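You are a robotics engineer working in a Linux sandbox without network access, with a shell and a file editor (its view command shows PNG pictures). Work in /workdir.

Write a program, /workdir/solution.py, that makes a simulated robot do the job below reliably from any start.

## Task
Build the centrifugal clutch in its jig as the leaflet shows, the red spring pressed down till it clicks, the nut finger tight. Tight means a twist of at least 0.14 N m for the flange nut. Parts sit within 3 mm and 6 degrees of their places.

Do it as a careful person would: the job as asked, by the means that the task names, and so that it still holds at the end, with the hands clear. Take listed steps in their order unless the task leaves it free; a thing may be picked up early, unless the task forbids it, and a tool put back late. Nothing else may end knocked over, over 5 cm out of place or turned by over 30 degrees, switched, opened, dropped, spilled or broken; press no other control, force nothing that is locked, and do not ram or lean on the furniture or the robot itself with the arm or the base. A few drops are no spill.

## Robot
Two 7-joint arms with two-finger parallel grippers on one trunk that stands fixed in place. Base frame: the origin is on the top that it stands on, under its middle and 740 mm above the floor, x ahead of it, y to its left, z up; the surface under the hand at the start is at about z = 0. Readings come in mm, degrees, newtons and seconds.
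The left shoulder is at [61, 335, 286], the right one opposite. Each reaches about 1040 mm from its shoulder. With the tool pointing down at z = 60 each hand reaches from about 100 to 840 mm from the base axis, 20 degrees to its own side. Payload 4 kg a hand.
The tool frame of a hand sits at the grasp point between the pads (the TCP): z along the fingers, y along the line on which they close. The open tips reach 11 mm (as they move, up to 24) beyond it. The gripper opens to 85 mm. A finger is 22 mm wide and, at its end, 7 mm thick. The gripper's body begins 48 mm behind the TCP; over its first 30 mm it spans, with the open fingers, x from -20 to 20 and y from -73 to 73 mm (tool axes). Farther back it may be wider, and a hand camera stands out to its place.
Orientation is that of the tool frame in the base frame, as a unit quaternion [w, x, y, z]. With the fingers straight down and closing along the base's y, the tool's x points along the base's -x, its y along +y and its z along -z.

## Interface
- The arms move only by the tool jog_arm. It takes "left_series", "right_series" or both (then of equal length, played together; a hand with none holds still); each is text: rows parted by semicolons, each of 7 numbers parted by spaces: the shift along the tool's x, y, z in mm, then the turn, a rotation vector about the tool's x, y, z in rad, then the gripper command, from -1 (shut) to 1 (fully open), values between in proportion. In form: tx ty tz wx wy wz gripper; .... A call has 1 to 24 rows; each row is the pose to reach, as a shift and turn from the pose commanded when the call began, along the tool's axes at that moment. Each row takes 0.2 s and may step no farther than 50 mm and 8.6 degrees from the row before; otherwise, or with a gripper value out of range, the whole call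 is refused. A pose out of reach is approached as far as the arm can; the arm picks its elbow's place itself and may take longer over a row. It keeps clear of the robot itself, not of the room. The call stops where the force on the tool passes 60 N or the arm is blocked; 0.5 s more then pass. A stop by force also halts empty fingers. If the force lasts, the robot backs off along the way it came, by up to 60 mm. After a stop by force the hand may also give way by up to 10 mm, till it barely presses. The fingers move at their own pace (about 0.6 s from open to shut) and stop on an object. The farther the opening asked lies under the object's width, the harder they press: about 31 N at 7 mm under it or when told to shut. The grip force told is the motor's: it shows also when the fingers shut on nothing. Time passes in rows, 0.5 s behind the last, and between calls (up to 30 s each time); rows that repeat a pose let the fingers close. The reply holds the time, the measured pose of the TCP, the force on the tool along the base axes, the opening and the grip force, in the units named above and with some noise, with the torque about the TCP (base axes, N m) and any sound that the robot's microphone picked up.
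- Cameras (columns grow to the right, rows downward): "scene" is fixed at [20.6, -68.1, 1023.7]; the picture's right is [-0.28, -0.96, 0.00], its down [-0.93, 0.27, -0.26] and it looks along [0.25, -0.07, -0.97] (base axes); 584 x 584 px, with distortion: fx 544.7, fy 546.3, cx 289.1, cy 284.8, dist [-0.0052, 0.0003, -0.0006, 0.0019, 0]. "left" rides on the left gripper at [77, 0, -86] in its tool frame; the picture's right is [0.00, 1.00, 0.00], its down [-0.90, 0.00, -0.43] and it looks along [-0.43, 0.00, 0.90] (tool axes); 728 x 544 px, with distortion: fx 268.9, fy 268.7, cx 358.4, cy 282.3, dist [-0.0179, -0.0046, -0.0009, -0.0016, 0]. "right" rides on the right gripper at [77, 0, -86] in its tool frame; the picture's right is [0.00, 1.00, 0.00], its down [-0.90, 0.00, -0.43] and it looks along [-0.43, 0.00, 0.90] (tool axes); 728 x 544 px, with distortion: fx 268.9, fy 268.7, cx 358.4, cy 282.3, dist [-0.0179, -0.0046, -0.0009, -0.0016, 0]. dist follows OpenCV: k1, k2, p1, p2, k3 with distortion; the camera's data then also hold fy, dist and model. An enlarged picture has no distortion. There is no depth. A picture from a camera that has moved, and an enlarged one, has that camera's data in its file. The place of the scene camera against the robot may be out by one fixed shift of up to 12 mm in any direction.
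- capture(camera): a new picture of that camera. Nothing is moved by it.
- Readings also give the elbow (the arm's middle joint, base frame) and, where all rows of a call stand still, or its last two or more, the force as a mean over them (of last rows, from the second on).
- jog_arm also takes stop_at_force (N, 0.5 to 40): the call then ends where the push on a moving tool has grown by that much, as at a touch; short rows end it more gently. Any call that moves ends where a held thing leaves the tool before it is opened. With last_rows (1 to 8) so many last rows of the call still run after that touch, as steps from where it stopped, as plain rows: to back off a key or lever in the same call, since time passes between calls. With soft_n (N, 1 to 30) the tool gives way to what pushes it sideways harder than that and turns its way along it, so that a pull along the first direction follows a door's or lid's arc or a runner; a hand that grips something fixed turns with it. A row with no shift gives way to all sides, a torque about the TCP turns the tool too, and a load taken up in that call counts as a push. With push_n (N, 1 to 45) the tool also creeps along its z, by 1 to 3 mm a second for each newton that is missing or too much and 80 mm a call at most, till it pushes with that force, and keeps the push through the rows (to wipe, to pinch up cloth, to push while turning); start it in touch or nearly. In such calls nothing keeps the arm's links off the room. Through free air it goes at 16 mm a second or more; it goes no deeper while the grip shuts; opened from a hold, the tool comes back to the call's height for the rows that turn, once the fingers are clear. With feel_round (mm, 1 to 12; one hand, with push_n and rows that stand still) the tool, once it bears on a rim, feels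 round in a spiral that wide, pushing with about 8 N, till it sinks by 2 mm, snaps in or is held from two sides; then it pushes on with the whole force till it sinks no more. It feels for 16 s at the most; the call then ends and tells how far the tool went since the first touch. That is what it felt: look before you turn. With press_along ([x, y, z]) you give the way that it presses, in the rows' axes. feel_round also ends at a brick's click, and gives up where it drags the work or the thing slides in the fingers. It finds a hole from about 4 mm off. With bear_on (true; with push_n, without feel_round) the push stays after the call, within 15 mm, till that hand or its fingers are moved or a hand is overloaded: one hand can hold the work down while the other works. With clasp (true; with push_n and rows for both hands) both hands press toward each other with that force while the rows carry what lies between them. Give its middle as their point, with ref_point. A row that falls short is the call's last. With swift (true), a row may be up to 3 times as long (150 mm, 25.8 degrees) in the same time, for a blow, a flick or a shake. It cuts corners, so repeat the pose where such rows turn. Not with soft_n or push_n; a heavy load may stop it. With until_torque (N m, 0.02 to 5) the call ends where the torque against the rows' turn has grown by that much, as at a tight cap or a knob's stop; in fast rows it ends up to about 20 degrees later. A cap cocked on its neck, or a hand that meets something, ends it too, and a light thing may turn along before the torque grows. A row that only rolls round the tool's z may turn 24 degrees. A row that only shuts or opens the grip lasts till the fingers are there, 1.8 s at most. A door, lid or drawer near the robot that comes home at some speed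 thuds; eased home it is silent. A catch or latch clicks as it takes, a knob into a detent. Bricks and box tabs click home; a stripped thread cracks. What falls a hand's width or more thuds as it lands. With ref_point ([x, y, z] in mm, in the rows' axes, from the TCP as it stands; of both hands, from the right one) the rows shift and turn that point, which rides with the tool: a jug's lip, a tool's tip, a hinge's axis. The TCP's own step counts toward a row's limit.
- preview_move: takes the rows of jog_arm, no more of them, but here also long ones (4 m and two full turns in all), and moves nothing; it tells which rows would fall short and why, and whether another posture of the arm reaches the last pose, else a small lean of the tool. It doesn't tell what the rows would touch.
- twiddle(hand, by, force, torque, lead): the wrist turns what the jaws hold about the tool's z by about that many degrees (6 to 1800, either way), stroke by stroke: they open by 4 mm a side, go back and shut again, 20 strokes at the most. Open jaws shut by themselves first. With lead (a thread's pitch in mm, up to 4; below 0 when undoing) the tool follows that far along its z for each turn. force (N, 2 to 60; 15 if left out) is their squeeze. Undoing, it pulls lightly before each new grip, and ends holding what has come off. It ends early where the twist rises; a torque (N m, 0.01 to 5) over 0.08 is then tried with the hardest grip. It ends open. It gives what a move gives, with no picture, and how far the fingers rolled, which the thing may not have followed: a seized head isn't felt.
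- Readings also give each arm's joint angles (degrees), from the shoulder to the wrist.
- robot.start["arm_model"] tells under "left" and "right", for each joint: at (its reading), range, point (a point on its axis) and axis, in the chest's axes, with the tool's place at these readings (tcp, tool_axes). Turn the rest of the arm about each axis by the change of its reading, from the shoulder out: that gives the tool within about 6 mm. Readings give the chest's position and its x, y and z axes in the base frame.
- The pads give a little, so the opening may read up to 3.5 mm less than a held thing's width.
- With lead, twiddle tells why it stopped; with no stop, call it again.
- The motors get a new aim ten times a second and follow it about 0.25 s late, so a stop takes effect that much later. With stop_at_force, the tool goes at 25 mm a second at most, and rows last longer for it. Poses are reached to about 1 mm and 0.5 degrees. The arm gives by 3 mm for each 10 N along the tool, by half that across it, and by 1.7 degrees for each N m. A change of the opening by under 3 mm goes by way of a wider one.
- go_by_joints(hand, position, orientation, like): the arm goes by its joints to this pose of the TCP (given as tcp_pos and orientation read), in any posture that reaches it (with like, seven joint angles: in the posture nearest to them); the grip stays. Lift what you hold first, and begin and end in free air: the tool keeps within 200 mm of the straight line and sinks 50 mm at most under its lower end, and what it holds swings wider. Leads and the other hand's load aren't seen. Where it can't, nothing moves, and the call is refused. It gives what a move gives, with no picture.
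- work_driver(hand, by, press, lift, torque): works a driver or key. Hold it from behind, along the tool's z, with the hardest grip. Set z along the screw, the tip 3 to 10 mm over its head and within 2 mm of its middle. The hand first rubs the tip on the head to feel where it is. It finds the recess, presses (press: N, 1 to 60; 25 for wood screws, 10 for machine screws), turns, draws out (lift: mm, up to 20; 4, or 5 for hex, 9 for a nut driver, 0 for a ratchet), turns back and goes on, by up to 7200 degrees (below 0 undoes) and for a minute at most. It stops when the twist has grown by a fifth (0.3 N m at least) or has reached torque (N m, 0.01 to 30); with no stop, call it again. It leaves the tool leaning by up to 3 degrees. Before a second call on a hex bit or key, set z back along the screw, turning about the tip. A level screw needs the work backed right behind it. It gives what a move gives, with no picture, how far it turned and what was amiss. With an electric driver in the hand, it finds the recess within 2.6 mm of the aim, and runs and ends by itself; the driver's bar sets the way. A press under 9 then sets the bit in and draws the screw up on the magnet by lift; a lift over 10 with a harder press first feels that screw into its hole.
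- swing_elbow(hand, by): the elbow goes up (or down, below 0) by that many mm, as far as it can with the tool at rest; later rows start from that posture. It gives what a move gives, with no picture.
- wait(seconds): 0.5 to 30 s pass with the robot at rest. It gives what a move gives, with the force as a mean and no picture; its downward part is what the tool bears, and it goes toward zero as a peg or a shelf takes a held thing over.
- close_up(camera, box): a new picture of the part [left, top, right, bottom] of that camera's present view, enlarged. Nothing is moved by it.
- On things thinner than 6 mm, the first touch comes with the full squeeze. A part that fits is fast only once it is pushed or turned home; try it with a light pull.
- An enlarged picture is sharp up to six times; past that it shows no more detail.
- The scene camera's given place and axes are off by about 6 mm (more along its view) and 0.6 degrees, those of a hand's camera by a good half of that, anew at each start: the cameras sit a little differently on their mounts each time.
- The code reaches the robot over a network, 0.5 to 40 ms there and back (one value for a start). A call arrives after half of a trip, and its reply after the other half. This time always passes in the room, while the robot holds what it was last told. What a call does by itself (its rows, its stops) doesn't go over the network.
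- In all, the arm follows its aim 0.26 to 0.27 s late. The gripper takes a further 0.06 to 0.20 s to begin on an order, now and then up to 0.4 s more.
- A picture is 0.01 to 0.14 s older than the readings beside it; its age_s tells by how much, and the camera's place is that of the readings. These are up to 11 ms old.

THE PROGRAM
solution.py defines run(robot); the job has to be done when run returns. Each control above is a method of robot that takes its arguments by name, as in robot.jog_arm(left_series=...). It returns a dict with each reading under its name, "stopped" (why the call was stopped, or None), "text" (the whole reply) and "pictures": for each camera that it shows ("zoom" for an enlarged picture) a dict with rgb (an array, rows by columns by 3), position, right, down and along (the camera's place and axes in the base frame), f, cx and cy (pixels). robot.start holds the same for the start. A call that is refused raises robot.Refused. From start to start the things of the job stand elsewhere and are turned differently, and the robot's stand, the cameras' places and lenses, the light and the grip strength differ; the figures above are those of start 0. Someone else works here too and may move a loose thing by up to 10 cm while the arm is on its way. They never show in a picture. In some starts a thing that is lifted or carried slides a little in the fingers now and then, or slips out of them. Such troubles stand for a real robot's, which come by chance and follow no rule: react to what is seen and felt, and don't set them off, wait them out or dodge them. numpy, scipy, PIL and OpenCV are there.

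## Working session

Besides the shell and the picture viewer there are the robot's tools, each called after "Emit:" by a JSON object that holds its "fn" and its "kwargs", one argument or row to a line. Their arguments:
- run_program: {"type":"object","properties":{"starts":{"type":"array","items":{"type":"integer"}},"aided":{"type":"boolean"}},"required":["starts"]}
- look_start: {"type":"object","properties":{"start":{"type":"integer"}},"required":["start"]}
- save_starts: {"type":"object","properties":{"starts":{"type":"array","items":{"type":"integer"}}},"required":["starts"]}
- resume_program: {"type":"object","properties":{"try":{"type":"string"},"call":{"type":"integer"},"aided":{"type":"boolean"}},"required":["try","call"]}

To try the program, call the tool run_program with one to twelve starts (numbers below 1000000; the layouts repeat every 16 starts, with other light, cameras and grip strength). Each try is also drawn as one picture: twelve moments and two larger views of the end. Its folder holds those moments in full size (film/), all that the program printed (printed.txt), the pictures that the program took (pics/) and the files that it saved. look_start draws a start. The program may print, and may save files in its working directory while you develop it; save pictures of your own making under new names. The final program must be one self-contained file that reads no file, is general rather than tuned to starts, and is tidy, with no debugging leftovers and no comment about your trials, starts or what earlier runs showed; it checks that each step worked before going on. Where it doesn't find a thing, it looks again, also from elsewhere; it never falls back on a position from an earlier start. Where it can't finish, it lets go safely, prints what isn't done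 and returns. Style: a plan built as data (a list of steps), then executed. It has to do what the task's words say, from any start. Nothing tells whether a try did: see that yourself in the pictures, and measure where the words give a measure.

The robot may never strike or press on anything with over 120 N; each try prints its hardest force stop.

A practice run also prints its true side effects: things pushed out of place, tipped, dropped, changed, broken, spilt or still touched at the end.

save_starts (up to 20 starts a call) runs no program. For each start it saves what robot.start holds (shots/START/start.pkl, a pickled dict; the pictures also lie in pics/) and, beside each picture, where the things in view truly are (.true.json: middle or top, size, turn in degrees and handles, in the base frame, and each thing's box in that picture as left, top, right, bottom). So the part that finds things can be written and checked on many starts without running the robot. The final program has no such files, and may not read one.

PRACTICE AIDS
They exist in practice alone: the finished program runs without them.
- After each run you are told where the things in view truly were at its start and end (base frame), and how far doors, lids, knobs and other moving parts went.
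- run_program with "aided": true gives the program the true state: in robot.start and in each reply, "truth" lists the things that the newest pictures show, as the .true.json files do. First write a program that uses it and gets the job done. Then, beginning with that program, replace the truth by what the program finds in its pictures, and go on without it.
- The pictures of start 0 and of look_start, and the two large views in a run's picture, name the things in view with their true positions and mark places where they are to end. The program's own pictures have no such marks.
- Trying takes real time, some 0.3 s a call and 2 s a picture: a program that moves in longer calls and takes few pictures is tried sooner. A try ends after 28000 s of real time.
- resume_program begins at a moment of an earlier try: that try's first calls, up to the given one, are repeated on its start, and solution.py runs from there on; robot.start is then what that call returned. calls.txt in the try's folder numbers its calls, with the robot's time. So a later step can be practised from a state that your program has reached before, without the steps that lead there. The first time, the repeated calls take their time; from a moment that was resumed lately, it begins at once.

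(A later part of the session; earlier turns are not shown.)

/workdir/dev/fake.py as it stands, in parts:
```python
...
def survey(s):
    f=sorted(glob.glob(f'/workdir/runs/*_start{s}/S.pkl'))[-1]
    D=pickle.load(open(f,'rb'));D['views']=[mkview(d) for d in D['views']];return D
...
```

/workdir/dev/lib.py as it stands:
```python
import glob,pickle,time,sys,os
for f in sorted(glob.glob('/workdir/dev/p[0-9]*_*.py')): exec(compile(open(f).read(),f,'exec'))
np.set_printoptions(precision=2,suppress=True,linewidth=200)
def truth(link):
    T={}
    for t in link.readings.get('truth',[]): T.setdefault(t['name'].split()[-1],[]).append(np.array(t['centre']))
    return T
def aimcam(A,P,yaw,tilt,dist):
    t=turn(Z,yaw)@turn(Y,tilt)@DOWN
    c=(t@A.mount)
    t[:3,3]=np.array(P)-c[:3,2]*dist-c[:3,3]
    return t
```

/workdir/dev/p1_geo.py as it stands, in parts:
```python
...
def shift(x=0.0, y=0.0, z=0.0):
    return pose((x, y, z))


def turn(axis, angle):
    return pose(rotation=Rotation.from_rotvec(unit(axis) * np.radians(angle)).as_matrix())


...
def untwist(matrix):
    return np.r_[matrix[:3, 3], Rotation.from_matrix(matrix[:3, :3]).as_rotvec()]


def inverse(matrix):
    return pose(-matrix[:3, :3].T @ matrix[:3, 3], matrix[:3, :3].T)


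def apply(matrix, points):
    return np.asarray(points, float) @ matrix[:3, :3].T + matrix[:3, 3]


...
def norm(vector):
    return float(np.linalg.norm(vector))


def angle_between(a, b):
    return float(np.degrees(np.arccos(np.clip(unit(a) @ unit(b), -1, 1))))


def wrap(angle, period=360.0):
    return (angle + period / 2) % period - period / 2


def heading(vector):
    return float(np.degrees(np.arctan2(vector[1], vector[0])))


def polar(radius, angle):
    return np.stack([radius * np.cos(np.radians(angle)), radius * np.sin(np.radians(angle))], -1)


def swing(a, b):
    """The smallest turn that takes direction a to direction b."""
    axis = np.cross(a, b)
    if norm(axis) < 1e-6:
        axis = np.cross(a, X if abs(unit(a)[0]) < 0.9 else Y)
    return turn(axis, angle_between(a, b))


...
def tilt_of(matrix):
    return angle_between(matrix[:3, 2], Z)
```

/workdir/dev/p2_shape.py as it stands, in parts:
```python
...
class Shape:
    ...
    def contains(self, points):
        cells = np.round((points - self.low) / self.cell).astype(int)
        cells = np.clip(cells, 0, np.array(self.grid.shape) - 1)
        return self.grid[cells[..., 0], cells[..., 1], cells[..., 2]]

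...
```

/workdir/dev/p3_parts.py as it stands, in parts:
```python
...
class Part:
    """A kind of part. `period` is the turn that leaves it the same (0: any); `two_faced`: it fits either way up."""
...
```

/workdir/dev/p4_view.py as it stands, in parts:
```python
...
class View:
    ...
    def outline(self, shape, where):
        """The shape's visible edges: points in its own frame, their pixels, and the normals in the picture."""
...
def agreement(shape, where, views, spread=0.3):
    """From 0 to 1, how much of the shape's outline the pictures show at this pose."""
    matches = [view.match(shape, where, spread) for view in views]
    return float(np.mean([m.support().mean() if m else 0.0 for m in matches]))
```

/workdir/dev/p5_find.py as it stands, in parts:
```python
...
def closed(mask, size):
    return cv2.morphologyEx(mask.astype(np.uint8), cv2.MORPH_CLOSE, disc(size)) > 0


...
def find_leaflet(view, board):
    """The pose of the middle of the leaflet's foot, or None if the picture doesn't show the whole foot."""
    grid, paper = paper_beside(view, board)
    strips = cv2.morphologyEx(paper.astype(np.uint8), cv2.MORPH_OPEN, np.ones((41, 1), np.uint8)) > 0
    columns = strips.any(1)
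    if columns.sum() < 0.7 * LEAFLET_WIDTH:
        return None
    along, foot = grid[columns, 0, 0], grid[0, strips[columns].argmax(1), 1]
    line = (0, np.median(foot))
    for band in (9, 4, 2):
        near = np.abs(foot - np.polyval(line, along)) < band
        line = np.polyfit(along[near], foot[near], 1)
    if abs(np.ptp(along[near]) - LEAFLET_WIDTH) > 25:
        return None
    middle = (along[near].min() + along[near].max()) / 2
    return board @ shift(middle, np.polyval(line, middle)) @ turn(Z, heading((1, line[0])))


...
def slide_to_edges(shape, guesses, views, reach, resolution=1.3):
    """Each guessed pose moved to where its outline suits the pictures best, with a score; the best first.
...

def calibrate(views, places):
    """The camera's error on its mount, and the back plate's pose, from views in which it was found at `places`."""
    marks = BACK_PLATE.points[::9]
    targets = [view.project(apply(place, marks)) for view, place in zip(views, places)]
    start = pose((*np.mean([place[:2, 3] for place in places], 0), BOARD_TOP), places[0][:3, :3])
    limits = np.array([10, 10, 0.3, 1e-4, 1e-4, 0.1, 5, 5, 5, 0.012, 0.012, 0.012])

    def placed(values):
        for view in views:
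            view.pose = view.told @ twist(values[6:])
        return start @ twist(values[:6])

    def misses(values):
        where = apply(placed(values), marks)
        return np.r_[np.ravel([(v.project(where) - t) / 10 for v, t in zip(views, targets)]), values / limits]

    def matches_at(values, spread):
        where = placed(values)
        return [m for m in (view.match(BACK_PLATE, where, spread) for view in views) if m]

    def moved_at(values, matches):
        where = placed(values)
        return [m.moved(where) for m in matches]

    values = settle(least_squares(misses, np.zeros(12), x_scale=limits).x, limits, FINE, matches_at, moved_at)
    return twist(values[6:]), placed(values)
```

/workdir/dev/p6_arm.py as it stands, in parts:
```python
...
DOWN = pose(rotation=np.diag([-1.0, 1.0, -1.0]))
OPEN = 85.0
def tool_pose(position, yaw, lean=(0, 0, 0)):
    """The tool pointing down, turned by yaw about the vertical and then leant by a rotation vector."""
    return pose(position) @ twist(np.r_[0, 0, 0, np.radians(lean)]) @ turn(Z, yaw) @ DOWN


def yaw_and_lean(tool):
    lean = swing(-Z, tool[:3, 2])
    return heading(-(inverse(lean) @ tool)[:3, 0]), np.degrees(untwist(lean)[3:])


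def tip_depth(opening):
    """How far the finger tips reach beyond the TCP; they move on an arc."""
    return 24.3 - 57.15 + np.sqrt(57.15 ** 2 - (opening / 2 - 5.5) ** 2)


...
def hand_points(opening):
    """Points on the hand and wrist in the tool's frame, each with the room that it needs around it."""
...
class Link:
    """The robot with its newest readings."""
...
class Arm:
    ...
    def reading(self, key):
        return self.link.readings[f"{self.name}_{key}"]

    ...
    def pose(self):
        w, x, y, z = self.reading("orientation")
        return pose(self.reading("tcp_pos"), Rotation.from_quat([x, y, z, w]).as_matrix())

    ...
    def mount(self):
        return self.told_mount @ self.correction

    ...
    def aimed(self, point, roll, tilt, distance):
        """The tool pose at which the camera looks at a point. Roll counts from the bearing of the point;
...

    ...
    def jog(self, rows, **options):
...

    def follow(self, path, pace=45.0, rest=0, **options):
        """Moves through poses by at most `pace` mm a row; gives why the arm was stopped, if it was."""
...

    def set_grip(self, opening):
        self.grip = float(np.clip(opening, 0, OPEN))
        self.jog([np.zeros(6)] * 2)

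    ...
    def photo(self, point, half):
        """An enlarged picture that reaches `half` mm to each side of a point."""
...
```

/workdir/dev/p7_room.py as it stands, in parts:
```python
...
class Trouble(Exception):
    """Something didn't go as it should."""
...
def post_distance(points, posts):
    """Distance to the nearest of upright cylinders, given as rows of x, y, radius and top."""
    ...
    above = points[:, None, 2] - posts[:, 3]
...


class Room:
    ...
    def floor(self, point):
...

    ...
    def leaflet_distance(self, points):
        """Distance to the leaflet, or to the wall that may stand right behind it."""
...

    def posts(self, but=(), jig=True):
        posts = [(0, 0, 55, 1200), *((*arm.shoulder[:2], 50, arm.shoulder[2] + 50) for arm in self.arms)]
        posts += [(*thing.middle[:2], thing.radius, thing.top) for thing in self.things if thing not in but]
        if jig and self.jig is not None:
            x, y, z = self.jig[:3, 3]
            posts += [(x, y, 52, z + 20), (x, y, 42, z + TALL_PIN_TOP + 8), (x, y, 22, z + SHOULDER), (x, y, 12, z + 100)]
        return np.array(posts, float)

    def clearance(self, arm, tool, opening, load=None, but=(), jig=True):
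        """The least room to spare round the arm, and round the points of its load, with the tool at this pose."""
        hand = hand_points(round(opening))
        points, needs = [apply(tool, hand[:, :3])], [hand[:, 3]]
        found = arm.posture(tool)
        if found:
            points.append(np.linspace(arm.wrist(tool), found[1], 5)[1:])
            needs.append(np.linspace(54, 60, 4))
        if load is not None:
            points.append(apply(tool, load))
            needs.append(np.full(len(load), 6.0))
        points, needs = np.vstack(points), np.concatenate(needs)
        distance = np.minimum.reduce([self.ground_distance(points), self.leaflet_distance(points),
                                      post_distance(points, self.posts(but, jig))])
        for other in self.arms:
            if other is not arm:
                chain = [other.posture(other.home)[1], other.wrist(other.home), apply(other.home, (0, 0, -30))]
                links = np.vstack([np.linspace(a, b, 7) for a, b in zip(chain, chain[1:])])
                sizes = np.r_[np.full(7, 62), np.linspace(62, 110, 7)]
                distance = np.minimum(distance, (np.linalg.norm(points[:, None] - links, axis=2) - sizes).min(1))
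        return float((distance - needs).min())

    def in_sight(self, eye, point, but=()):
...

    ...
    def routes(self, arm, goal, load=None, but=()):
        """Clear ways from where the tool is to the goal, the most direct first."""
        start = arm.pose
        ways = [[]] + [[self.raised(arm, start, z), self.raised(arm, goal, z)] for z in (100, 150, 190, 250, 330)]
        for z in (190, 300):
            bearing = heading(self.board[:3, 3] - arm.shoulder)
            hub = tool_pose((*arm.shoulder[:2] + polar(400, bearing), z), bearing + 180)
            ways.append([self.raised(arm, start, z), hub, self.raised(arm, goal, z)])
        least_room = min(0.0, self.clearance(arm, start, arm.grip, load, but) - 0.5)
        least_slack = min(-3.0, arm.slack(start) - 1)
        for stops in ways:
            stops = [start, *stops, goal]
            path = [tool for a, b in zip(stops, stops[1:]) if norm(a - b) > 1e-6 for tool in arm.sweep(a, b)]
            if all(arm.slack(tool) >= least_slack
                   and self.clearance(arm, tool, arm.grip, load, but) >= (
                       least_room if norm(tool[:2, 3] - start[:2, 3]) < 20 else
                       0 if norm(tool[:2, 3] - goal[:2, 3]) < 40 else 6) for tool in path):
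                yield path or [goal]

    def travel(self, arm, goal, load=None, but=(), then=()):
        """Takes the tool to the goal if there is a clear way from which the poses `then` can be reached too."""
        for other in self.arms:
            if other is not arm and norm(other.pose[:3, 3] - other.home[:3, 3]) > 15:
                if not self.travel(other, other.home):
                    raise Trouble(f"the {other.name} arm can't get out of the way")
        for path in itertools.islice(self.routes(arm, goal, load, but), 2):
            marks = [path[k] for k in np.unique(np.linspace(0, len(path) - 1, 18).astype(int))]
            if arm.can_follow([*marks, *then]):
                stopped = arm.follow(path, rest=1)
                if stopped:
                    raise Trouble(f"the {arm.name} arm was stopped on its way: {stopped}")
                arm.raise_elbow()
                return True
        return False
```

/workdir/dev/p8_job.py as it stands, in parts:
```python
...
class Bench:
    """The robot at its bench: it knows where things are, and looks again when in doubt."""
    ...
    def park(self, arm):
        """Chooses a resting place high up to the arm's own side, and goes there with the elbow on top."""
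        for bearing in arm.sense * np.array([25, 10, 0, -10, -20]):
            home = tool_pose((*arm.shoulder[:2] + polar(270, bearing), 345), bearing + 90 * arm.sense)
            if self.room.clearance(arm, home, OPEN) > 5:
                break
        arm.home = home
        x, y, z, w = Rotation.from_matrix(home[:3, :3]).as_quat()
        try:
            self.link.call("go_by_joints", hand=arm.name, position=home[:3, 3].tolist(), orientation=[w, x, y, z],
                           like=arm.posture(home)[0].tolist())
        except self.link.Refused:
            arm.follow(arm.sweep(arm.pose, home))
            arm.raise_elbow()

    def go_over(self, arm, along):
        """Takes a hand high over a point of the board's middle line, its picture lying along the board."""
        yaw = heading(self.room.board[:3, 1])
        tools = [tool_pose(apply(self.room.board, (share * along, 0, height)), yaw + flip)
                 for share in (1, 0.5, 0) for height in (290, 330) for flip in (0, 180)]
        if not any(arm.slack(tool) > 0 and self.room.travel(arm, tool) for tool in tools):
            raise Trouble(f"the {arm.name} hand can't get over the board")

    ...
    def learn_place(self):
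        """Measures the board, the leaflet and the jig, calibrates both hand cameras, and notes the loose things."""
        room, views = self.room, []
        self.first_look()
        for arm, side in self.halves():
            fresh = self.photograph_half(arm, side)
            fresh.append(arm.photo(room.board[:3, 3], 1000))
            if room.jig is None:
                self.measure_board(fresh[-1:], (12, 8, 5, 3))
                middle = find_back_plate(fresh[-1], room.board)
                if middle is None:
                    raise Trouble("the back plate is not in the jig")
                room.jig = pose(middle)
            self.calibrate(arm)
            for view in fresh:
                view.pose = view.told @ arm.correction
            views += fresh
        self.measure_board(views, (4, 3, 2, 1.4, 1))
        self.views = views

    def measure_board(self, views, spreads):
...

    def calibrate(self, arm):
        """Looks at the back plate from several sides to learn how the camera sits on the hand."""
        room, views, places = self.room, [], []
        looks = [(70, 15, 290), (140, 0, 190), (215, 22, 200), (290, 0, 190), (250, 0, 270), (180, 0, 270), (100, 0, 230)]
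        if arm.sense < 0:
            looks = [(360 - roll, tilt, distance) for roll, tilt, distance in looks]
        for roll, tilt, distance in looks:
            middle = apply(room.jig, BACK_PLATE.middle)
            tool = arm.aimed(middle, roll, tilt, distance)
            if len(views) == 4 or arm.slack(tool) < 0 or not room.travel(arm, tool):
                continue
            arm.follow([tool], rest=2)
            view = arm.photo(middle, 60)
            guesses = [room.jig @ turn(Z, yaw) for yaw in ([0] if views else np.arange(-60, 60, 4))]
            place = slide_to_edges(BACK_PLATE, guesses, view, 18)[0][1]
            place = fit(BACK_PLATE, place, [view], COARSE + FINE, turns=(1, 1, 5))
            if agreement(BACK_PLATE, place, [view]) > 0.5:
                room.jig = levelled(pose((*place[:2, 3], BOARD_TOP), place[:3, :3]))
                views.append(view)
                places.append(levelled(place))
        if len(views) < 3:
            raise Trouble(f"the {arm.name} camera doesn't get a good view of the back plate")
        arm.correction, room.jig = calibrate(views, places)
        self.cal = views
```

```bash
cd /workdir; python3 - <<'EOF'
def sub(f,a,b,n=1):
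    s=open(f).read(); assert a in s,(f,a); open(f,'w').write(s.replace(a,b,n))
sub('dev/p5_find.py','shift(middle, np.polyval(line, middle))','shift(middle, np.polyval(line, middle) - 2)')
sub('dev/p6_arm.py','''    def set_grip(self, opening):''','''    def go_exactly(self, tool, within=0.2, **options):
        """Moves straight to a pose, and corrects what is left of the way."""
        for _ in range(4):
            stopped = self.follow([tool], rest=2, **options)
            miss = untwist(inverse(self.pose) @ tool)
            if stopped or (norm(miss[:3]) < within and np.degrees(norm(miss[3:])) < 2 * within):
                return stopped
        return None

    def set_grip(self, opening):''')
s=open('dev/p7_room.py').read()
a=s.index('    def posts');b=s.index('    def clearance')
s=s[:a]+'''    def posts(self, but=(), at_jig=False):
        """Things as upright cylinders. For work at the jig, it counts with its pins alone."""
        posts = [(0, 0, 55, 1200), *((*arm.shoulder[:2], 50, arm.shoulder[2] + 50) for arm in self.arms)]
        posts += [(*thing.middle[:2], thing.radius, thing.top) for thing in self.things if thing not in but]
        if self.jig is not None:
            x, y, z = self.jig[:3, 3]
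            if at_jig:
                posts += [(*apply(self.jig, (*polar(PIN_CIRCLE, a), 0))[:2], 3, z + TALL_PIN_TOP) for a in THIRDS]
            else:
                posts += [(x, y, 52, z + 20), (x, y, 42, z + TALL_PIN_TOP + 8), (x, y, 22, z + SHOULDER), (x, y, 12, z + 100)]
        return np.array(posts, float)

'''+s[b:]
s=s.replace('load=None, but=(), jig=True):','load=None, but=(), at_jig=False):').replace('self.posts(but, jig)','self.posts(but, at_jig)')
s=s.replace('''        least_room = min(0.0, self.clearance(arm, start, arm.grip, load, but) - 0.5)
        least_slack = min(-3.0, arm.slack(start) - 1)
''','''        start_room, goal_room = (self.clearance(arm, tool, arm.grip, load, but) - 1 for tool in (start, goal))
        least_slack = min(-3.0, arm.slack(start) - 1)

        def clear(tool):
            from_start, to_goal = (norm(tool[:2, 3] - end[:2, 3]) for end in (start, goal))
            needed = min(6, start_room + max(from_start - 20, 0) / 10, max(goal_room, -1) + max(to_goal - 20, 0) / 10)
            return arm.slack(tool) >= least_slack and self.clearance(arm, tool, arm.grip, load, but) >= needed

''')
a=s.index('            if all(arm.slack(tool) >= least_slack');b=s.index('                yield path or')
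s=s[:a]+'            if all(map(clear, path)):\n'+s[b:]
s=s.replace('stopped = arm.follow(path, rest=1)','stopped = arm.follow(path, rest=3)')
open('dev/p7_room.py','w').write(s)

s=open('dev/p8_job.py').read()
s=s.replace('polar(270, bearing), 345)','polar(300, bearing), 345)')
s=s.replace('''    def go_over(self, arm, along):
        """Takes a hand high over a point of the board's middle line, its picture lying along the board."""
        yaw = heading(self.room.board[:3, 1])
        tools = [tool_pose(apply(self.room.board, (share * along, 0, height)), yaw + flip)''','''    def go_over(self, arm, along, across=0.0):
        """Takes a hand high over a point of the board, its picture lying along the board."""
        yaw = heading(self.room.board[:3, 1])
        tools = [tool_pose(apply(self.room.board, (share * along, across, height)), yaw + flip)''')
s=s.replace('''                self.measure_board(fresh[-1:], (12, 8, 5, 3))
''','''                room.board = fit(BOARD, room.board, fresh[-1:], (12, 8, 5, 3), shifts=(30, 30, 0), turns=(0, 0, 5))
''')
a=s.index('        self.measure_board(views, (4');b=s.index('    def calibrate')
s=s[:a]+'''        room.board = fit(BOARD, room.board, views, (4, 3, 2, 1.4, 1), shifts=(30, 30, 0), turns=(0, 0, 5))
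        self.measure_leaflet(arm)
        self.views = views

    def measure_leaflet(self, arm):
        foot = apply(self.room.board, (0, BOARD_SIZE[1] / 2 + 30, 0))
        for roll in sorted(range(40, 321, 10), key=lambda roll: abs(wrap(
                heading(foot - arm.shoulder) + roll - heading(self.room.board[:3, 1]), 180)))[:6]:
            tool = arm.aimed(foot, roll, 10, 430)
            if arm.slack(tool) > 0 and self.room.clearance(arm, tool, OPEN) > 5 and self.room.travel(arm, tool):
                view = arm.photo(foot, 1000)
                view.tool = None
                self.room.leaflet = find_leaflet(view, self.room.board)
                if self.room.leaflet is not None:
                    return

'''+s[b:]
s=s.replace('''            arm.follow([tool], rest=2)
''','').replace('guesses, view, 18)','guesses, [view], 18)').replace('        self.cal = views\n','')
open('dev/p8_job.py','w').write(s)
EOF
cat > dev/p90_things.py <<'EOF'


# ---------------------------------------------------------------- loose things

@dataclass(eq=False)
class Thing:
    """Something loose. Until it has been looked at closely, only its place and size are known."""
    middle: np.ndarray
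    radius: float
    top: float
    likeness: dict = field(default_factory=dict)
    part: Part = None
    where: np.ndarray = None
    views: list = None

    def lies(self, part, where):
        corners = apply(where, part.shape.corners)
        middle, self.radius = cv2.minEnclosingCircle(corners[:, :2].astype(np.float32))
        self.middle, self.top = np.r_[middle, apply(where, part.shape.middle)[2]], corners[:, 2].max()
        self.part, self.where, self.likeness = part, where, {part: 1.0}


def resting(part, rotation, point, floor):
    """The part turned that way, with its middle over the point and its lowest corner on the floor."""
    middle = apply(rotation, part.shape.middle)
    return shift(*(point[:2] - middle[:2]), floor - apply(rotation, part.shape.corners)[:, 2].min()) @ rotation


def rest_turns(part, rests, coarseness=2.6):
    """The ways in which a part may be turned when it lies on a level floor."""
    step = np.clip(np.degrees(coarseness / part.shape.radius), 4, 12)
    axis = np.r_[polar(1, part.pinches[-1].heading), 0]
    for rest in rests:
        period = part.period if rest % 180 == 0 else 360
        for yaw in np.linspace(0, period, max(1, int(period / step)), endpoint=False):
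            yield turn(Z, yaw) @ turn(axis, rest)


def face_up(part, where):
    if part.two_faced and where[2, 2] < 0:
        return where @ shift(z=part.height) @ turn(X, 180)
    return where


def distinct(scored, count, angle=20):
    """The best few of the scored poses that are turned differently from each other."""
    chosen = []
    for _, where in scored:
        if len(chosen) < count and all(np.degrees(norm(untwist(inverse(c) @ where)[3:])) > angle for c in chosen):
            chosen.append(where)
    return chosen


def recognise(part, point, floor, views, reach=14):
    """The pose near a point at which the part suits the pictures best, and how well it does."""
    shape, best = part.shape, (0.0, None)

    def refine(scored, count):
        fitted = [fit(shape, where, views, (1.4, 1.0, 0.7, 0.5, 0.35)) for where in distinct(scored, count)]
        return max([best, *((agreement(shape, where, views), where) for where in fitted)], key=lambda pair: pair[0])

    guesses = [resting(part, rotation, point, floor) for rotation in rest_turns(part, part.rests)]
    level = slide_to_edges(shape, guesses, views, reach)
    best = refine(level, 3)
    if level and best[0] < 0.66:
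        leans = [turn(np.r_[polar(1, way), 0], lean) for way in range(0, 360, 45) for lean in (14, 28)]
        guesses = [resting(part, lean @ turn(Z, yaw) @ pose(rotation=where[:3, :3]), point, floor)
                   for where in distinct(level, 3) for lean in leans for yaw in ((-6, 0, 6) if part.period else (0,))]
        best = refine(slide_to_edges(shape, guesses, views, reach), 4)
    if best[1] is None:
        return best
    where = fit(shape, best[1], views)
    return agreement(shape, where, views), face_up(part, where)


def trued(part, where, views):
    """A part that lies nearly level is taken to lie quite level."""
    if tilt_of(where) > 3.5:
        return where
    middle = shift(*apply(where, part.shape.middle))
    return fit(part.shape, middle @ swing(where[:3, 2], Z) @ inverse(middle) @ where, views, FINE[2:], turns=(0, 0, 10))


# ---------------------------------------------------------------- ways to hold a part

@dataclass
class Grip:
    """`tool` is the tool's pose in the part's frame when the fingers have closed."""
    pinch: Pinch
    tool: np.ndarray
    cost: float


def grip_of(pinch, lean=0.0, aside=0.0, shallower=0.0):
    tool = pose(pinch.point) @ turn(Z, pinch.heading - 90) @ DOWN @ turn(Y, lean)
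    return tool @ shift(x=pinch.aside + aside, z=pinch.depth - shallower - tip_depth(pinch.width))


def fitting_grips(part):
    return [Grip(pinch, grip_of(pinch, shallower=less), 12 * less)
            for pinch in part.pinches if pinch.for_fitting for less in (0, 0.6, 1.2)]


def other_grips(part, where):
    """Grips from any side that come from above and touch the part with the pads alone."""
    grips = []
    for pinch, lean in itertools.product(part.pinches, range(-180, 180, 10)):
        slant = angle_between((where @ grip_of(pinch, lean))[:3, 2], -Z)
        for aside, less in itertools.product((0, -4, 4, -7, 7), (0, 1.2, -2)) if slant < 62 else ():
            tool = grip_of(pinch, lean, aside - pinch.aside, less)
            if not part.shape.contains(apply(tool, hand_points(round(pinch.width + 3))[:, :3])).any():
                grips.append(Grip(pinch, tool, 0.3 * slant + 2 * abs(aside) + 4 * abs(less) + 20 * (not pinch.for_fitting)))
    return grips
EOF
cat > dev/p91_hands.py <<'EOF'


# ---------------------------------------------------------------- looking, taking and putting down

@dataclass
class Way:
    """How to take a part, and where it is to go from there."""
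    arm: Arm
    grip: Grip
    opening: float
    goal: np.ndarray
    to_jig: bool


class Hands(Bench):
    """Finds loose parts, takes them and puts them down."""
    SURE = 0.5

    def look(self, arm, point, half, unlike=None, but=()):
        """A close picture of a point, from another side than the view `unlike`; None if the arm finds no place."""
        options = []
        for roll, tilt, distance in itertools.product(range(40, 321, 20), (25, 12, 0, -10, 45), (175, 230, 300, 400)):
            tool = arm.aimed(point, roll, tilt, distance + half / 2)
            eye = apply(tool, arm.mount[:3, 3])
            if unlike is None or angle_between(eye - point, unlike.eye - point) > 23:
                turning = np.degrees(norm(untwist(inverse(arm.pose) @ tool)[3:]))
                options.append((distance + 0.3 * turning + 2 * abs(tilt - (0 if unlike else 25)), eye, tool))
        for _, eye, tool in sorted(options, key=lambda option: option[0]):
            if (arm.slack(tool) > 0 and self.room.in_sight(eye, point, but)
                    and self.room.clearance(arm, tool, arm.grip) > 5 and self.room.travel(arm, tool)):
                return arm.photo(point, half)
        return None

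    def arms_for(self, point):
        """The arms, the one better placed for this point first."""
        return sorted(self.arms, key=lambda arm: abs(norm(point[:2] - arm.shoulder[:2]) - 330)
                      + 60 * (norm(arm.pose[:3, 3] - arm.home[:3, 3]) < 15))

    def inspect(self, thing, part):
        """Looks at a thing from two sides; if it is such a part, notes how it lies."""
        point, half = thing.middle, part.shape.radius + 26
        for arm in self.arms_for(point):
            first = self.look(arm, point, half, but=[thing])
            second = first and self.look(arm, point, half, unlike=first, but=[thing])
            if second:
                score, where = recognise(part, point, self.room.floor(point), [first, second])
                self.note("inspect", part.name, arm.name, score, where, [first, second], part)
                if score > self.SURE:
                    thing.views = [first, second]
                    thing.lies(part, trued(part, where, thing.views))
                    return True
                break
        thing.likeness.pop(part, None)
        return False

    def find(self, part):
        """A loose part of this kind, just looked at."""
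        for sweep in range(4):
            if sweep:
                self.survey(sweep)
            while any(part in thing.likeness for thing in self.room.things):
                thing = max(self.room.things, key=lambda thing: thing.likeness.get(part, -1))
                if self.inspect(thing, part):
                    return thing
        raise Trouble(f"no {part.name} is to be seen")

    def room_to_take(self, arm, thing, grip, least):
        """The opening with which the hand gets round the thing with this grip, or None."""
        tool = thing.where @ grip.tool
        before = tool @ shift(z=-30)
        if min(arm.slack(tool), arm.slack(before)) < 0:
            return None
        if self.room.clearance(arm, tool, grip.pinch.width, but=[thing]) >= least:
            for extra in (14, 9, 5):
                opening = min(grip.pinch.width + extra, OPEN)
                if all(self.room.clearance(arm, t, opening, but=[thing]) >= least for t in (tool, before)):
                    return opening
        return None

    def ways_to_jig(self, thing, seats, least):
        """Ways that take the part straight to one of its seats."""
        options = [(grip.cost + 30 * rank - min(arm.slack(thing.where @ grip.tool), 30)
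                    + 0.05 * np.degrees(norm(untwist(inverse(arm.pose) @ thing.where @ grip.tool)[3:])), arm, grip)
                   for rank, arm in enumerate(self.arms_for(thing.middle)) for grip in fitting_grips(thing.part)]
        for _, arm, grip in sorted(options, key=lambda option: option[0]):
            opening = self.room_to_take(arm, thing, grip, least)
            seat = opening and self.best_seat(arm, grip.tool, grip.pinch.width, seats)
            if seat is not None:
                yield Way(arm, grip, opening, seat, True)

    def best_seat(self, arm, tool_in_part, width, seats):
        """The seat at which a hand that holds the part like this has most room; None if it has none."""
        best = (-np.inf, None)
        for seat in seats:
            tool = seat @ tool_in_part
            slack = min(arm.slack(tool), arm.slack(shift(z=70) @ tool))
            if slack > 0:
                room = self.room.clearance(arm, tool, min(width + 7, OPEN), at_jig=True)
                turning = np.degrees(norm(untwist(inverse(arm.pose) @ tool)[3:]))
                score = 20 * min(room, 2.5) + min(slack, 30) - 0.05 * turning
                if room > 0 and score > best[0]:
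                    best = (score, seat)
        return best[1]

    def free_spots(self, thing):
        """Places on the board with room all round, those nearest to the jig first."""
        grid = [(x, y, BOARD_TOP) for x in range(-240, 241, 20) for y in range(-100, 101, 20)]
        spots = apply(self.room.board, grid)
        room = post_distance(spots, self.room.posts([thing])) - thing.part.shape.radius
        cost = np.linalg.norm(spots - self.room.jig[:3, 3], axis=1) / 8 - np.minimum(room, 70)
        cost -= np.minimum(self.room.leaflet_distance(spots), 150) / 4
        chosen = []
        for spot in spots[np.argsort(cost)]:
            if len(chosen) < 4 and all(norm(spot - other) > 70 for other in chosen):
                chosen.append(spot)
        return chosen

    def ways_to_spot(self, thing, least):
        """Ways that lay the part down afresh: upright if that can be done, else on a side nearer to upright."""
        part, spots = thing.part, self.free_spots(thing)
        grips = other_grips(part, thing.where)
        for rest in (rest for rest in part.rests if rest == 0 or abs(rest) < tilt_of(thing.where) - 40):
            options = []
            for grip, sign in itertools.product(grips, (1, -1) if rest else (1,)):
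                tipped = turn(grip.tool[:3, 1], sign * rest)
                slant = angle_between((tipped @ grip.tool)[:3, 2], -Z)
                if slant < 62:
                    options += [(grip.cost + 0.3 * slant + 30 * rank, arm, grip, tipped)
                                for rank, arm in enumerate(self.arms_for(thing.middle))]
            for _, arm, grip, tipped in sorted(options, key=lambda option: option[0]):
                opening = self.room_to_take(arm, thing, grip, least)
                goal = opening and self.best_spot(arm, thing, grip, tipped, spots)
                if goal is not None:
                    yield Way(arm, grip, opening, goal, False)

    def best_spot(self, arm, thing, grip, tipped, spots):
        """Where, and turned how, the part is best laid down; None if the hand has no room for it."""
        for spot in spots:
            goals = [resting(thing.part, turn(Z, yaw) @ tipped, spot, BOARD_TOP) for yaw in range(0, 360, 30)]
            for goal in sorted(goals, key=lambda goal: -arm.slack(goal @ grip.tool))[:5]:
                tool = shift(z=1) @ goal @ grip.tool
                if min(arm.slack(tool), arm.slack(shift(z=60) @ tool)) > 5 and all(
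                        self.room.clearance(arm, tool, min(grip.pinch.width + extra, OPEN), but=[thing]) > 0 for extra in (0, 12)):
                    return goal
        return None

    def ways(self, thing, seats):
        for least in (0.0, -1.5, -4.0):
            if tilt_of(thing.where) < 45:
                yield from itertools.islice(self.ways_to_jig(thing, seats, least), 5)
            yield from itertools.islice(self.ways_to_spot(thing, least), 8)

    def take(self, thing, seats):
        """Takes the part and lifts it; gives the way chosen and the part's pose in the tool's frame."""
        part = thing.part
        for way in self.ways(thing, seats):
            tool = thing.where @ way.grip.tool
            way.arm.set_grip(way.opening)
            if self.room.travel(way.arm, shift(z=12) @ tool @ shift(z=-22), but=[thing], then=[tool]):
                break
        else:
            raise Trouble(f"neither hand can get at the {part.name}")
        arm, width = way.arm, way.grip.pinch.width
        view = arm.photo(thing.middle, part.shape.radius + 14)
        seen = fit(part.shape, thing.where, [view], shifts=(1, 1, 0.3), turns=(0.5, 0.5, 2))
        self.note("before", part.name, f"{arm.name} jig={way.to_jig} open={way.opening} {yaw_and_lean(tool)}", agreement(part.shape, seen, [view]), seen, [view], part)
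        if agreement(part.shape, seen, [view]) < self.SURE - 0.1:
            raise Trouble(f"the {part.name} is no longer where it was")
        thing.lies(part, trued(part, fit(part.shape, seen, [*thing.views, view], FINE[2:]), [*thing.views, view]))
        tool = thing.where @ way.grip.tool
        arm.go_exactly(tool @ shift(z=-22), within=0.5)
        stopped = arm.follow([tool], pace=4, stop_at_force=6) or arm.go_exactly(tool, within=0.3, stop_at_force=6)
        short = norm(arm.pose[:3, 3] - tool[:3, 3])
        if stopped and short > 1.5:
            arm.follow([arm.pose @ shift(z=-40)])
            raise Trouble(f"the fingers met something beside the {part.name}")
        arm.set_grip(width - 10)
        held = inverse(arm.pose) @ thing.where
        held[1, 3] -= apply(held, way.grip.pinch.point)[1]
        print("   closed", arm.opening, width, arm.reading("gripper_force"), arm.reading("contact_force"), short, stopped)
        if not self.holds(arm, width):
            self.let_go(arm, way.opening)
            raise Trouble(f"the fingers didn't close on the {part.name} as they should")
        self.room.things.remove(thing)
        arm.follow([shift(z=4) @ arm.pose, shift(z=35) @ arm.pose @ shift(z=-15)], pace=12)
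        return way, held

    def holds(self, arm, width):
        return -4.5 < arm.opening - width < 2.5

    def let_go(self, arm, opening, rise=45):
        arm.set_grip(opening)
        arm.follow([arm.pose @ shift(z=-12), shift(z=rise - 12) @ arm.pose @ shift(z=-12)], pace=15)

    def see_in_hand(self, arm, part, held, screens=()):
        """The part's pose in the tool's frame as the hand's camera shows it."""
        view = arm.photo(apply(arm.pose @ held, part.shape.middle), part.shape.radius + 16)
        view.screens += screens
        axes, where = view.tool[:3, :3], view.tool @ held
        kept = fit(part.shape, where, [view], shifts=(0.6, 0.4, 0.1), turns=(0.2, 0.3, 1.5), axes=axes)
        slid = fit(part.shape, where, [view], COARSE + FINE, shifts=(4, 0.4, 4), turns=(1, 8, 4), axes=axes)
        scores = [agreement(part.shape, where, [view]) for where in (kept, slid)]
        print("   in hand", np.round(scores, 2), *(untwist(inverse(view.tool) @ w @ inverse(held)) * [1, 1, 1, 57, 57, 57] for w in (kept, slid)), arm.opening)
        where = slid if scores[1] > scores[0] + 0.04 else kept
        self.note("held", part.name, arm.name, max(scores), where, [view], part)
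        return inverse(view.tool) @ where

    def lay_down(self, way, part, held):
        """Lays a held part on its free spot."""
        arm, load = way.arm, apply(held, part.shape.corners[::7])
        if not self.room.travel(arm, shift(z=25) @ way.goal @ inverse(held), load, then=[way.goal @ inverse(held)]):
            raise Trouble(f"there is no way to lay the {part.name} down")
        held = self.see_in_hand(arm, part, held)
        tool = way.goal @ inverse(held)
        arm.go_exactly(shift(z=10) @ tool, within=0.5)
        arm.follow([shift(z=-3) @ tool], pace=1.5, stop_at_force=3)
        thing = Thing(None, 0, 0)
        thing.lies(part, arm.pose @ held)
        self.room.things.append(thing)
        self.let_go(arm, way.grip.pinch.width + 12)
EOF
cat > dev/p92_build.py <<'EOF'


# ---------------------------------------------------------------- building

@dataclass
class Step:
    """One part to fit. `seat` is the height of its underside when it is home, `entry` where it meets its pin or
    the shaft; `turns` are the ways it may face, and `finish` names what is done once it is on."""
    name: str
    part: Part
    seat: float
    entry: float
    turns: tuple
    finish: str = "release"


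class Builder(Hands):
    def __init__(self, robot):
        super().__init__(robot)
        self.stack = []

    def seats(self, step):
        taken = [heading(place[:3, 0]) for part, place in self.stack if part is step.part]
        return [self.room.jig @ turn(Z, yaw) @ shift(z=step.seat) for yaw in step.turns
                if all(abs(wrap(yaw - other)) > 30 for other in taken)]

    def screens(self):
        return [(BACK_PLATE, self.room.jig), *((part.shape, self.room.jig @ place) for part, place in self.stack)]

    def do(self, step):
        for _ in range(8):
            try:
                thing = self.find(step.part)
                way, held = self.take(thing, self.seats(step))
                if not way.to_jig:
                    self.lay_down(way, step.part, held)
                    continue
                self.put_on(step, way, held)
                return
            except Trouble as trouble:
                print(f"{step.name}: {trouble}")
        raise Trouble("too many tries")

    def put_on(self, step, way, held):
        arm, part, room = way.arm, step.part, self.room
        place = inverse(room.jig) @ way.goal

        def tool_at(height):
            return shift(z=height - step.seat) @ room.jig @ place @ inverse(held)

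        if not room.travel(arm, tool_at(SHAFT_TOP + 14), apply(held, part.shape.corners[::7]), then=[tool_at(step.seat)]):
            raise Trouble(f"there is no way to the jig with the {part.name}")
        held = self.see_in_hand(arm, part, held, self.screens())
        view = arm.photo(apply(room.jig, (0, 0, 65)), 50)
        view.screens += self.screens()[1:] + [(part.shape, view.tool @ held)]
        jig = fit(BACK_PLATE, room.jig, [view], shifts=(1, 1, 0), turns=(0, 0, 2))
        print("   jig", untwist(inverse(room.jig) @ jig) * [1, 1, 1, 57, 57, 57], agreement(BACK_PLATE, jig, [view]))
        self.note("jig", part.name, arm.name, agreement(BACK_PLATE, jig, [view]), jig, [view], Part("", BACK_PLATE, "", 0, 0, []))
        if len(self.stack) < 4:
            room.jig = jig
        arm.go_exactly(tool_at(SHAFT_TOP + 6), within=0.5)
        arm.go_exactly(tool_at(step.entry + 3))
        stopped = arm.follow([tool_at(step.seat - 2)], pace=2.2, stop_at_force=5)
        height = (inverse(room.jig) @ arm.pose @ held)[2, 3]
        print("   down", stopped, "over seat", round(height - step.seat, 2), arm.reading("contact_force"), arm.opening, untwist(inverse(tool_at(height)) @ arm.pose) * [1, 1, 1, 57, 57, 57])
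        self.see_in_hand(arm, part, held, self.screens())
        getattr(self, step.finish)(step, way)
        self.stack.append((part, place))
        views = [self.look(arm, apply(room.jig @ place, part.shape.middle), part.shape.radius + 16)]
        views.append(self.look(arm, apply(room.jig @ place, part.shape.middle), part.shape.radius + 16, unlike=views[0]))

    def release(self, step, way):
        self.let_go(way.arm, way.grip.pinch.width + 7, rise=SHAFT_TOP + 15 - step.seat)

    def press(self, step, way):
        arm = way.arm
        for k in range(3):
            reply = arm.jog([(0, 0, 0.7 * k, 0, 0, 0) for k in range(1, 14)], stop_at_force=12 + 10 * k)
            print(reply["text"])
            if "click" in reply["text"]:
                break
        self.release(step, way)

    def screw(self, step, way):
        arm = way.arm
        for k in range(3):
            reply = self.link.call("twiddle", hand=arm.name, by=1800, lead=THREAD_PITCH, torque=NUT_TORQUE)
            print(reply["text"])
            if "twist" in reply["text"]:
                break
        self.release(step, way)


ANY_TURN = tuple(range(0, 360, 15))
PLAN = [
    Step("first shoe", SHOE, PLATE_TOP, TALL_PIN_TOP, THIRDS),
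    Step("second shoe", SHOE, PLATE_TOP, TALL_PIN_TOP, THIRDS),
    Step("third shoe", SHOE, PLATE_TOP, TALL_PIN_TOP, THIRDS),
    Step("red spring", SPRING, 49.3, TALL_PIN_TOP, ANY_TURN, "press"),
    Step("cover", COVER, HUB_TOP, SHAFT_TOP, THIRDS),
    Step("spacer", SPACER, 57.6, SHAFT_TOP, ANY_TURN),
    Step("bush", BUSH, 65.5, SHAFT_TOP, ANY_TURN),
    Step("drum", DRUM, 40.0, SHAFT_TOP - 25, ANY_TURN),
    Step("washer", WASHER, 83.5, SHAFT_TOP, ANY_TURN),
    Step("flange nut", NUT, 86.0, SHAFT_TOP, ANY_TURN, "screw"),
]
EOF
cat > dev/debug.py <<'EOF'
T0=time.time()
def draw(view,items):
    im=view.rgb.copy()
    for sh,wh in items:
        _,px,_=view.outline(sh,wh)
        for p in px: cv2.circle(im,(int(round(p[0]*16)),int(round(p[1]*16))),14,(0,255,255),-1,cv2.LINE_AA,4)
    return im
def dump(v): return {k:x for k,x in v.__dict__.items() if k not in('tones','screens')}
COUNT=[0];CALLS=[0]
def note(self,what,name,arm,score,where,views,part):
    COUNT[0]+=1
    mid=None if where is None else apply(where,part.shape.middle)
    print(f'{COUNT[0]:3d} c{CALLS[0]} t{time.time()-T0:.0f} {what} {name} {arm} score {score:.2f} at',mid,'tilt',None if where is None else round(tilt_of(where),1))
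    ims=[draw(v,[] if where is None else [(part.shape,where)]) for v in views]
    cv2.imwrite(f'n{COUNT[0]:03d}_{what}_{name}.jpg',np.hstack(ims)[...,::-1])
    pickle.dump(dict(views=[dump(v) for v in views],where=where,part=part.name,opening=[a.opening for a in self.arms],arm=arm,jig=self.room.jig),open(f'n{COUNT[0]:03d}_{what}_{name}.pkl','wb'))
    room=self.room
    pickle.dump(dict(board=room.board,jig=room.jig,leaflet=room.leaflet,home=[a.home for a in self.arms],corr=[a.correction for a in self.arms],told=[(a.told_mount,a.lever) for a in self.arms],stack=[(p.name,w) for p,w in self.stack]),open(f'state{CALLS[0]:04d}.pkl','wb'))
Bench.note=note
_call=Link.call
def call(self,name,**a):
    r=_call(self,name,**a);CALLS[0]+=1
    for t in r.get('truth',[]): SEEN[tuple(np.round(np.array(t['centre'])/6))]=t
    return r
Link.call=call
SEEN={}
def truth_survey(self,sweep=0):
    if sweep: 
        self.link.call('capture',camera='scene')
    names={p.name:p for p in PARTS}
    self.room.things=[]
    for t in (self.link.readings.get('truth',[]) if sweep else SEEN.values()):
        p=names.get(t['name'].split()[-1]);c=np.array(t['centre'],float)
        if p and norm(c[:2]-self.room.jig[:2,3])>45 and all(norm(c-o.middle)>10 for o in self.room.things):
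            self.room.things.append(Thing(c+np.r_[np.random.randn(2)*2,0],p.shape.radius,c[2]+p.height/2,{p:1.0}))
EOF
cat > solution.py <<'EOF'
exec(open('/workdir/dev/lib.py').read())
exec(open('/workdir/dev/debug.py').read())
Bench.survey=truth_survey
def run(robot):
    b=Builder(robot)
    b.learn_place()
    print(untwist(b.room.board)*[1,1,1,57,57,57],None if b.room.leaflet is None else untwist(b.room.leaflet)*[1,1,1,57,57,57],untwist(b.room.jig)*[1,1,1,57,57,57])
    pickle.dump(dict(views=[dump(v) for v in b.views],board=b.room.board,jig=b.room.jig,leaflet=b.room.leaflet),open('S.pkl','wb'))
    b.survey()
    for step in PLAN:
        print('==',step.name)
        b.do(step)
EOF
python3 -c "exec(open('/workdir/solution.py').read())"
```

```text
(no output)
```

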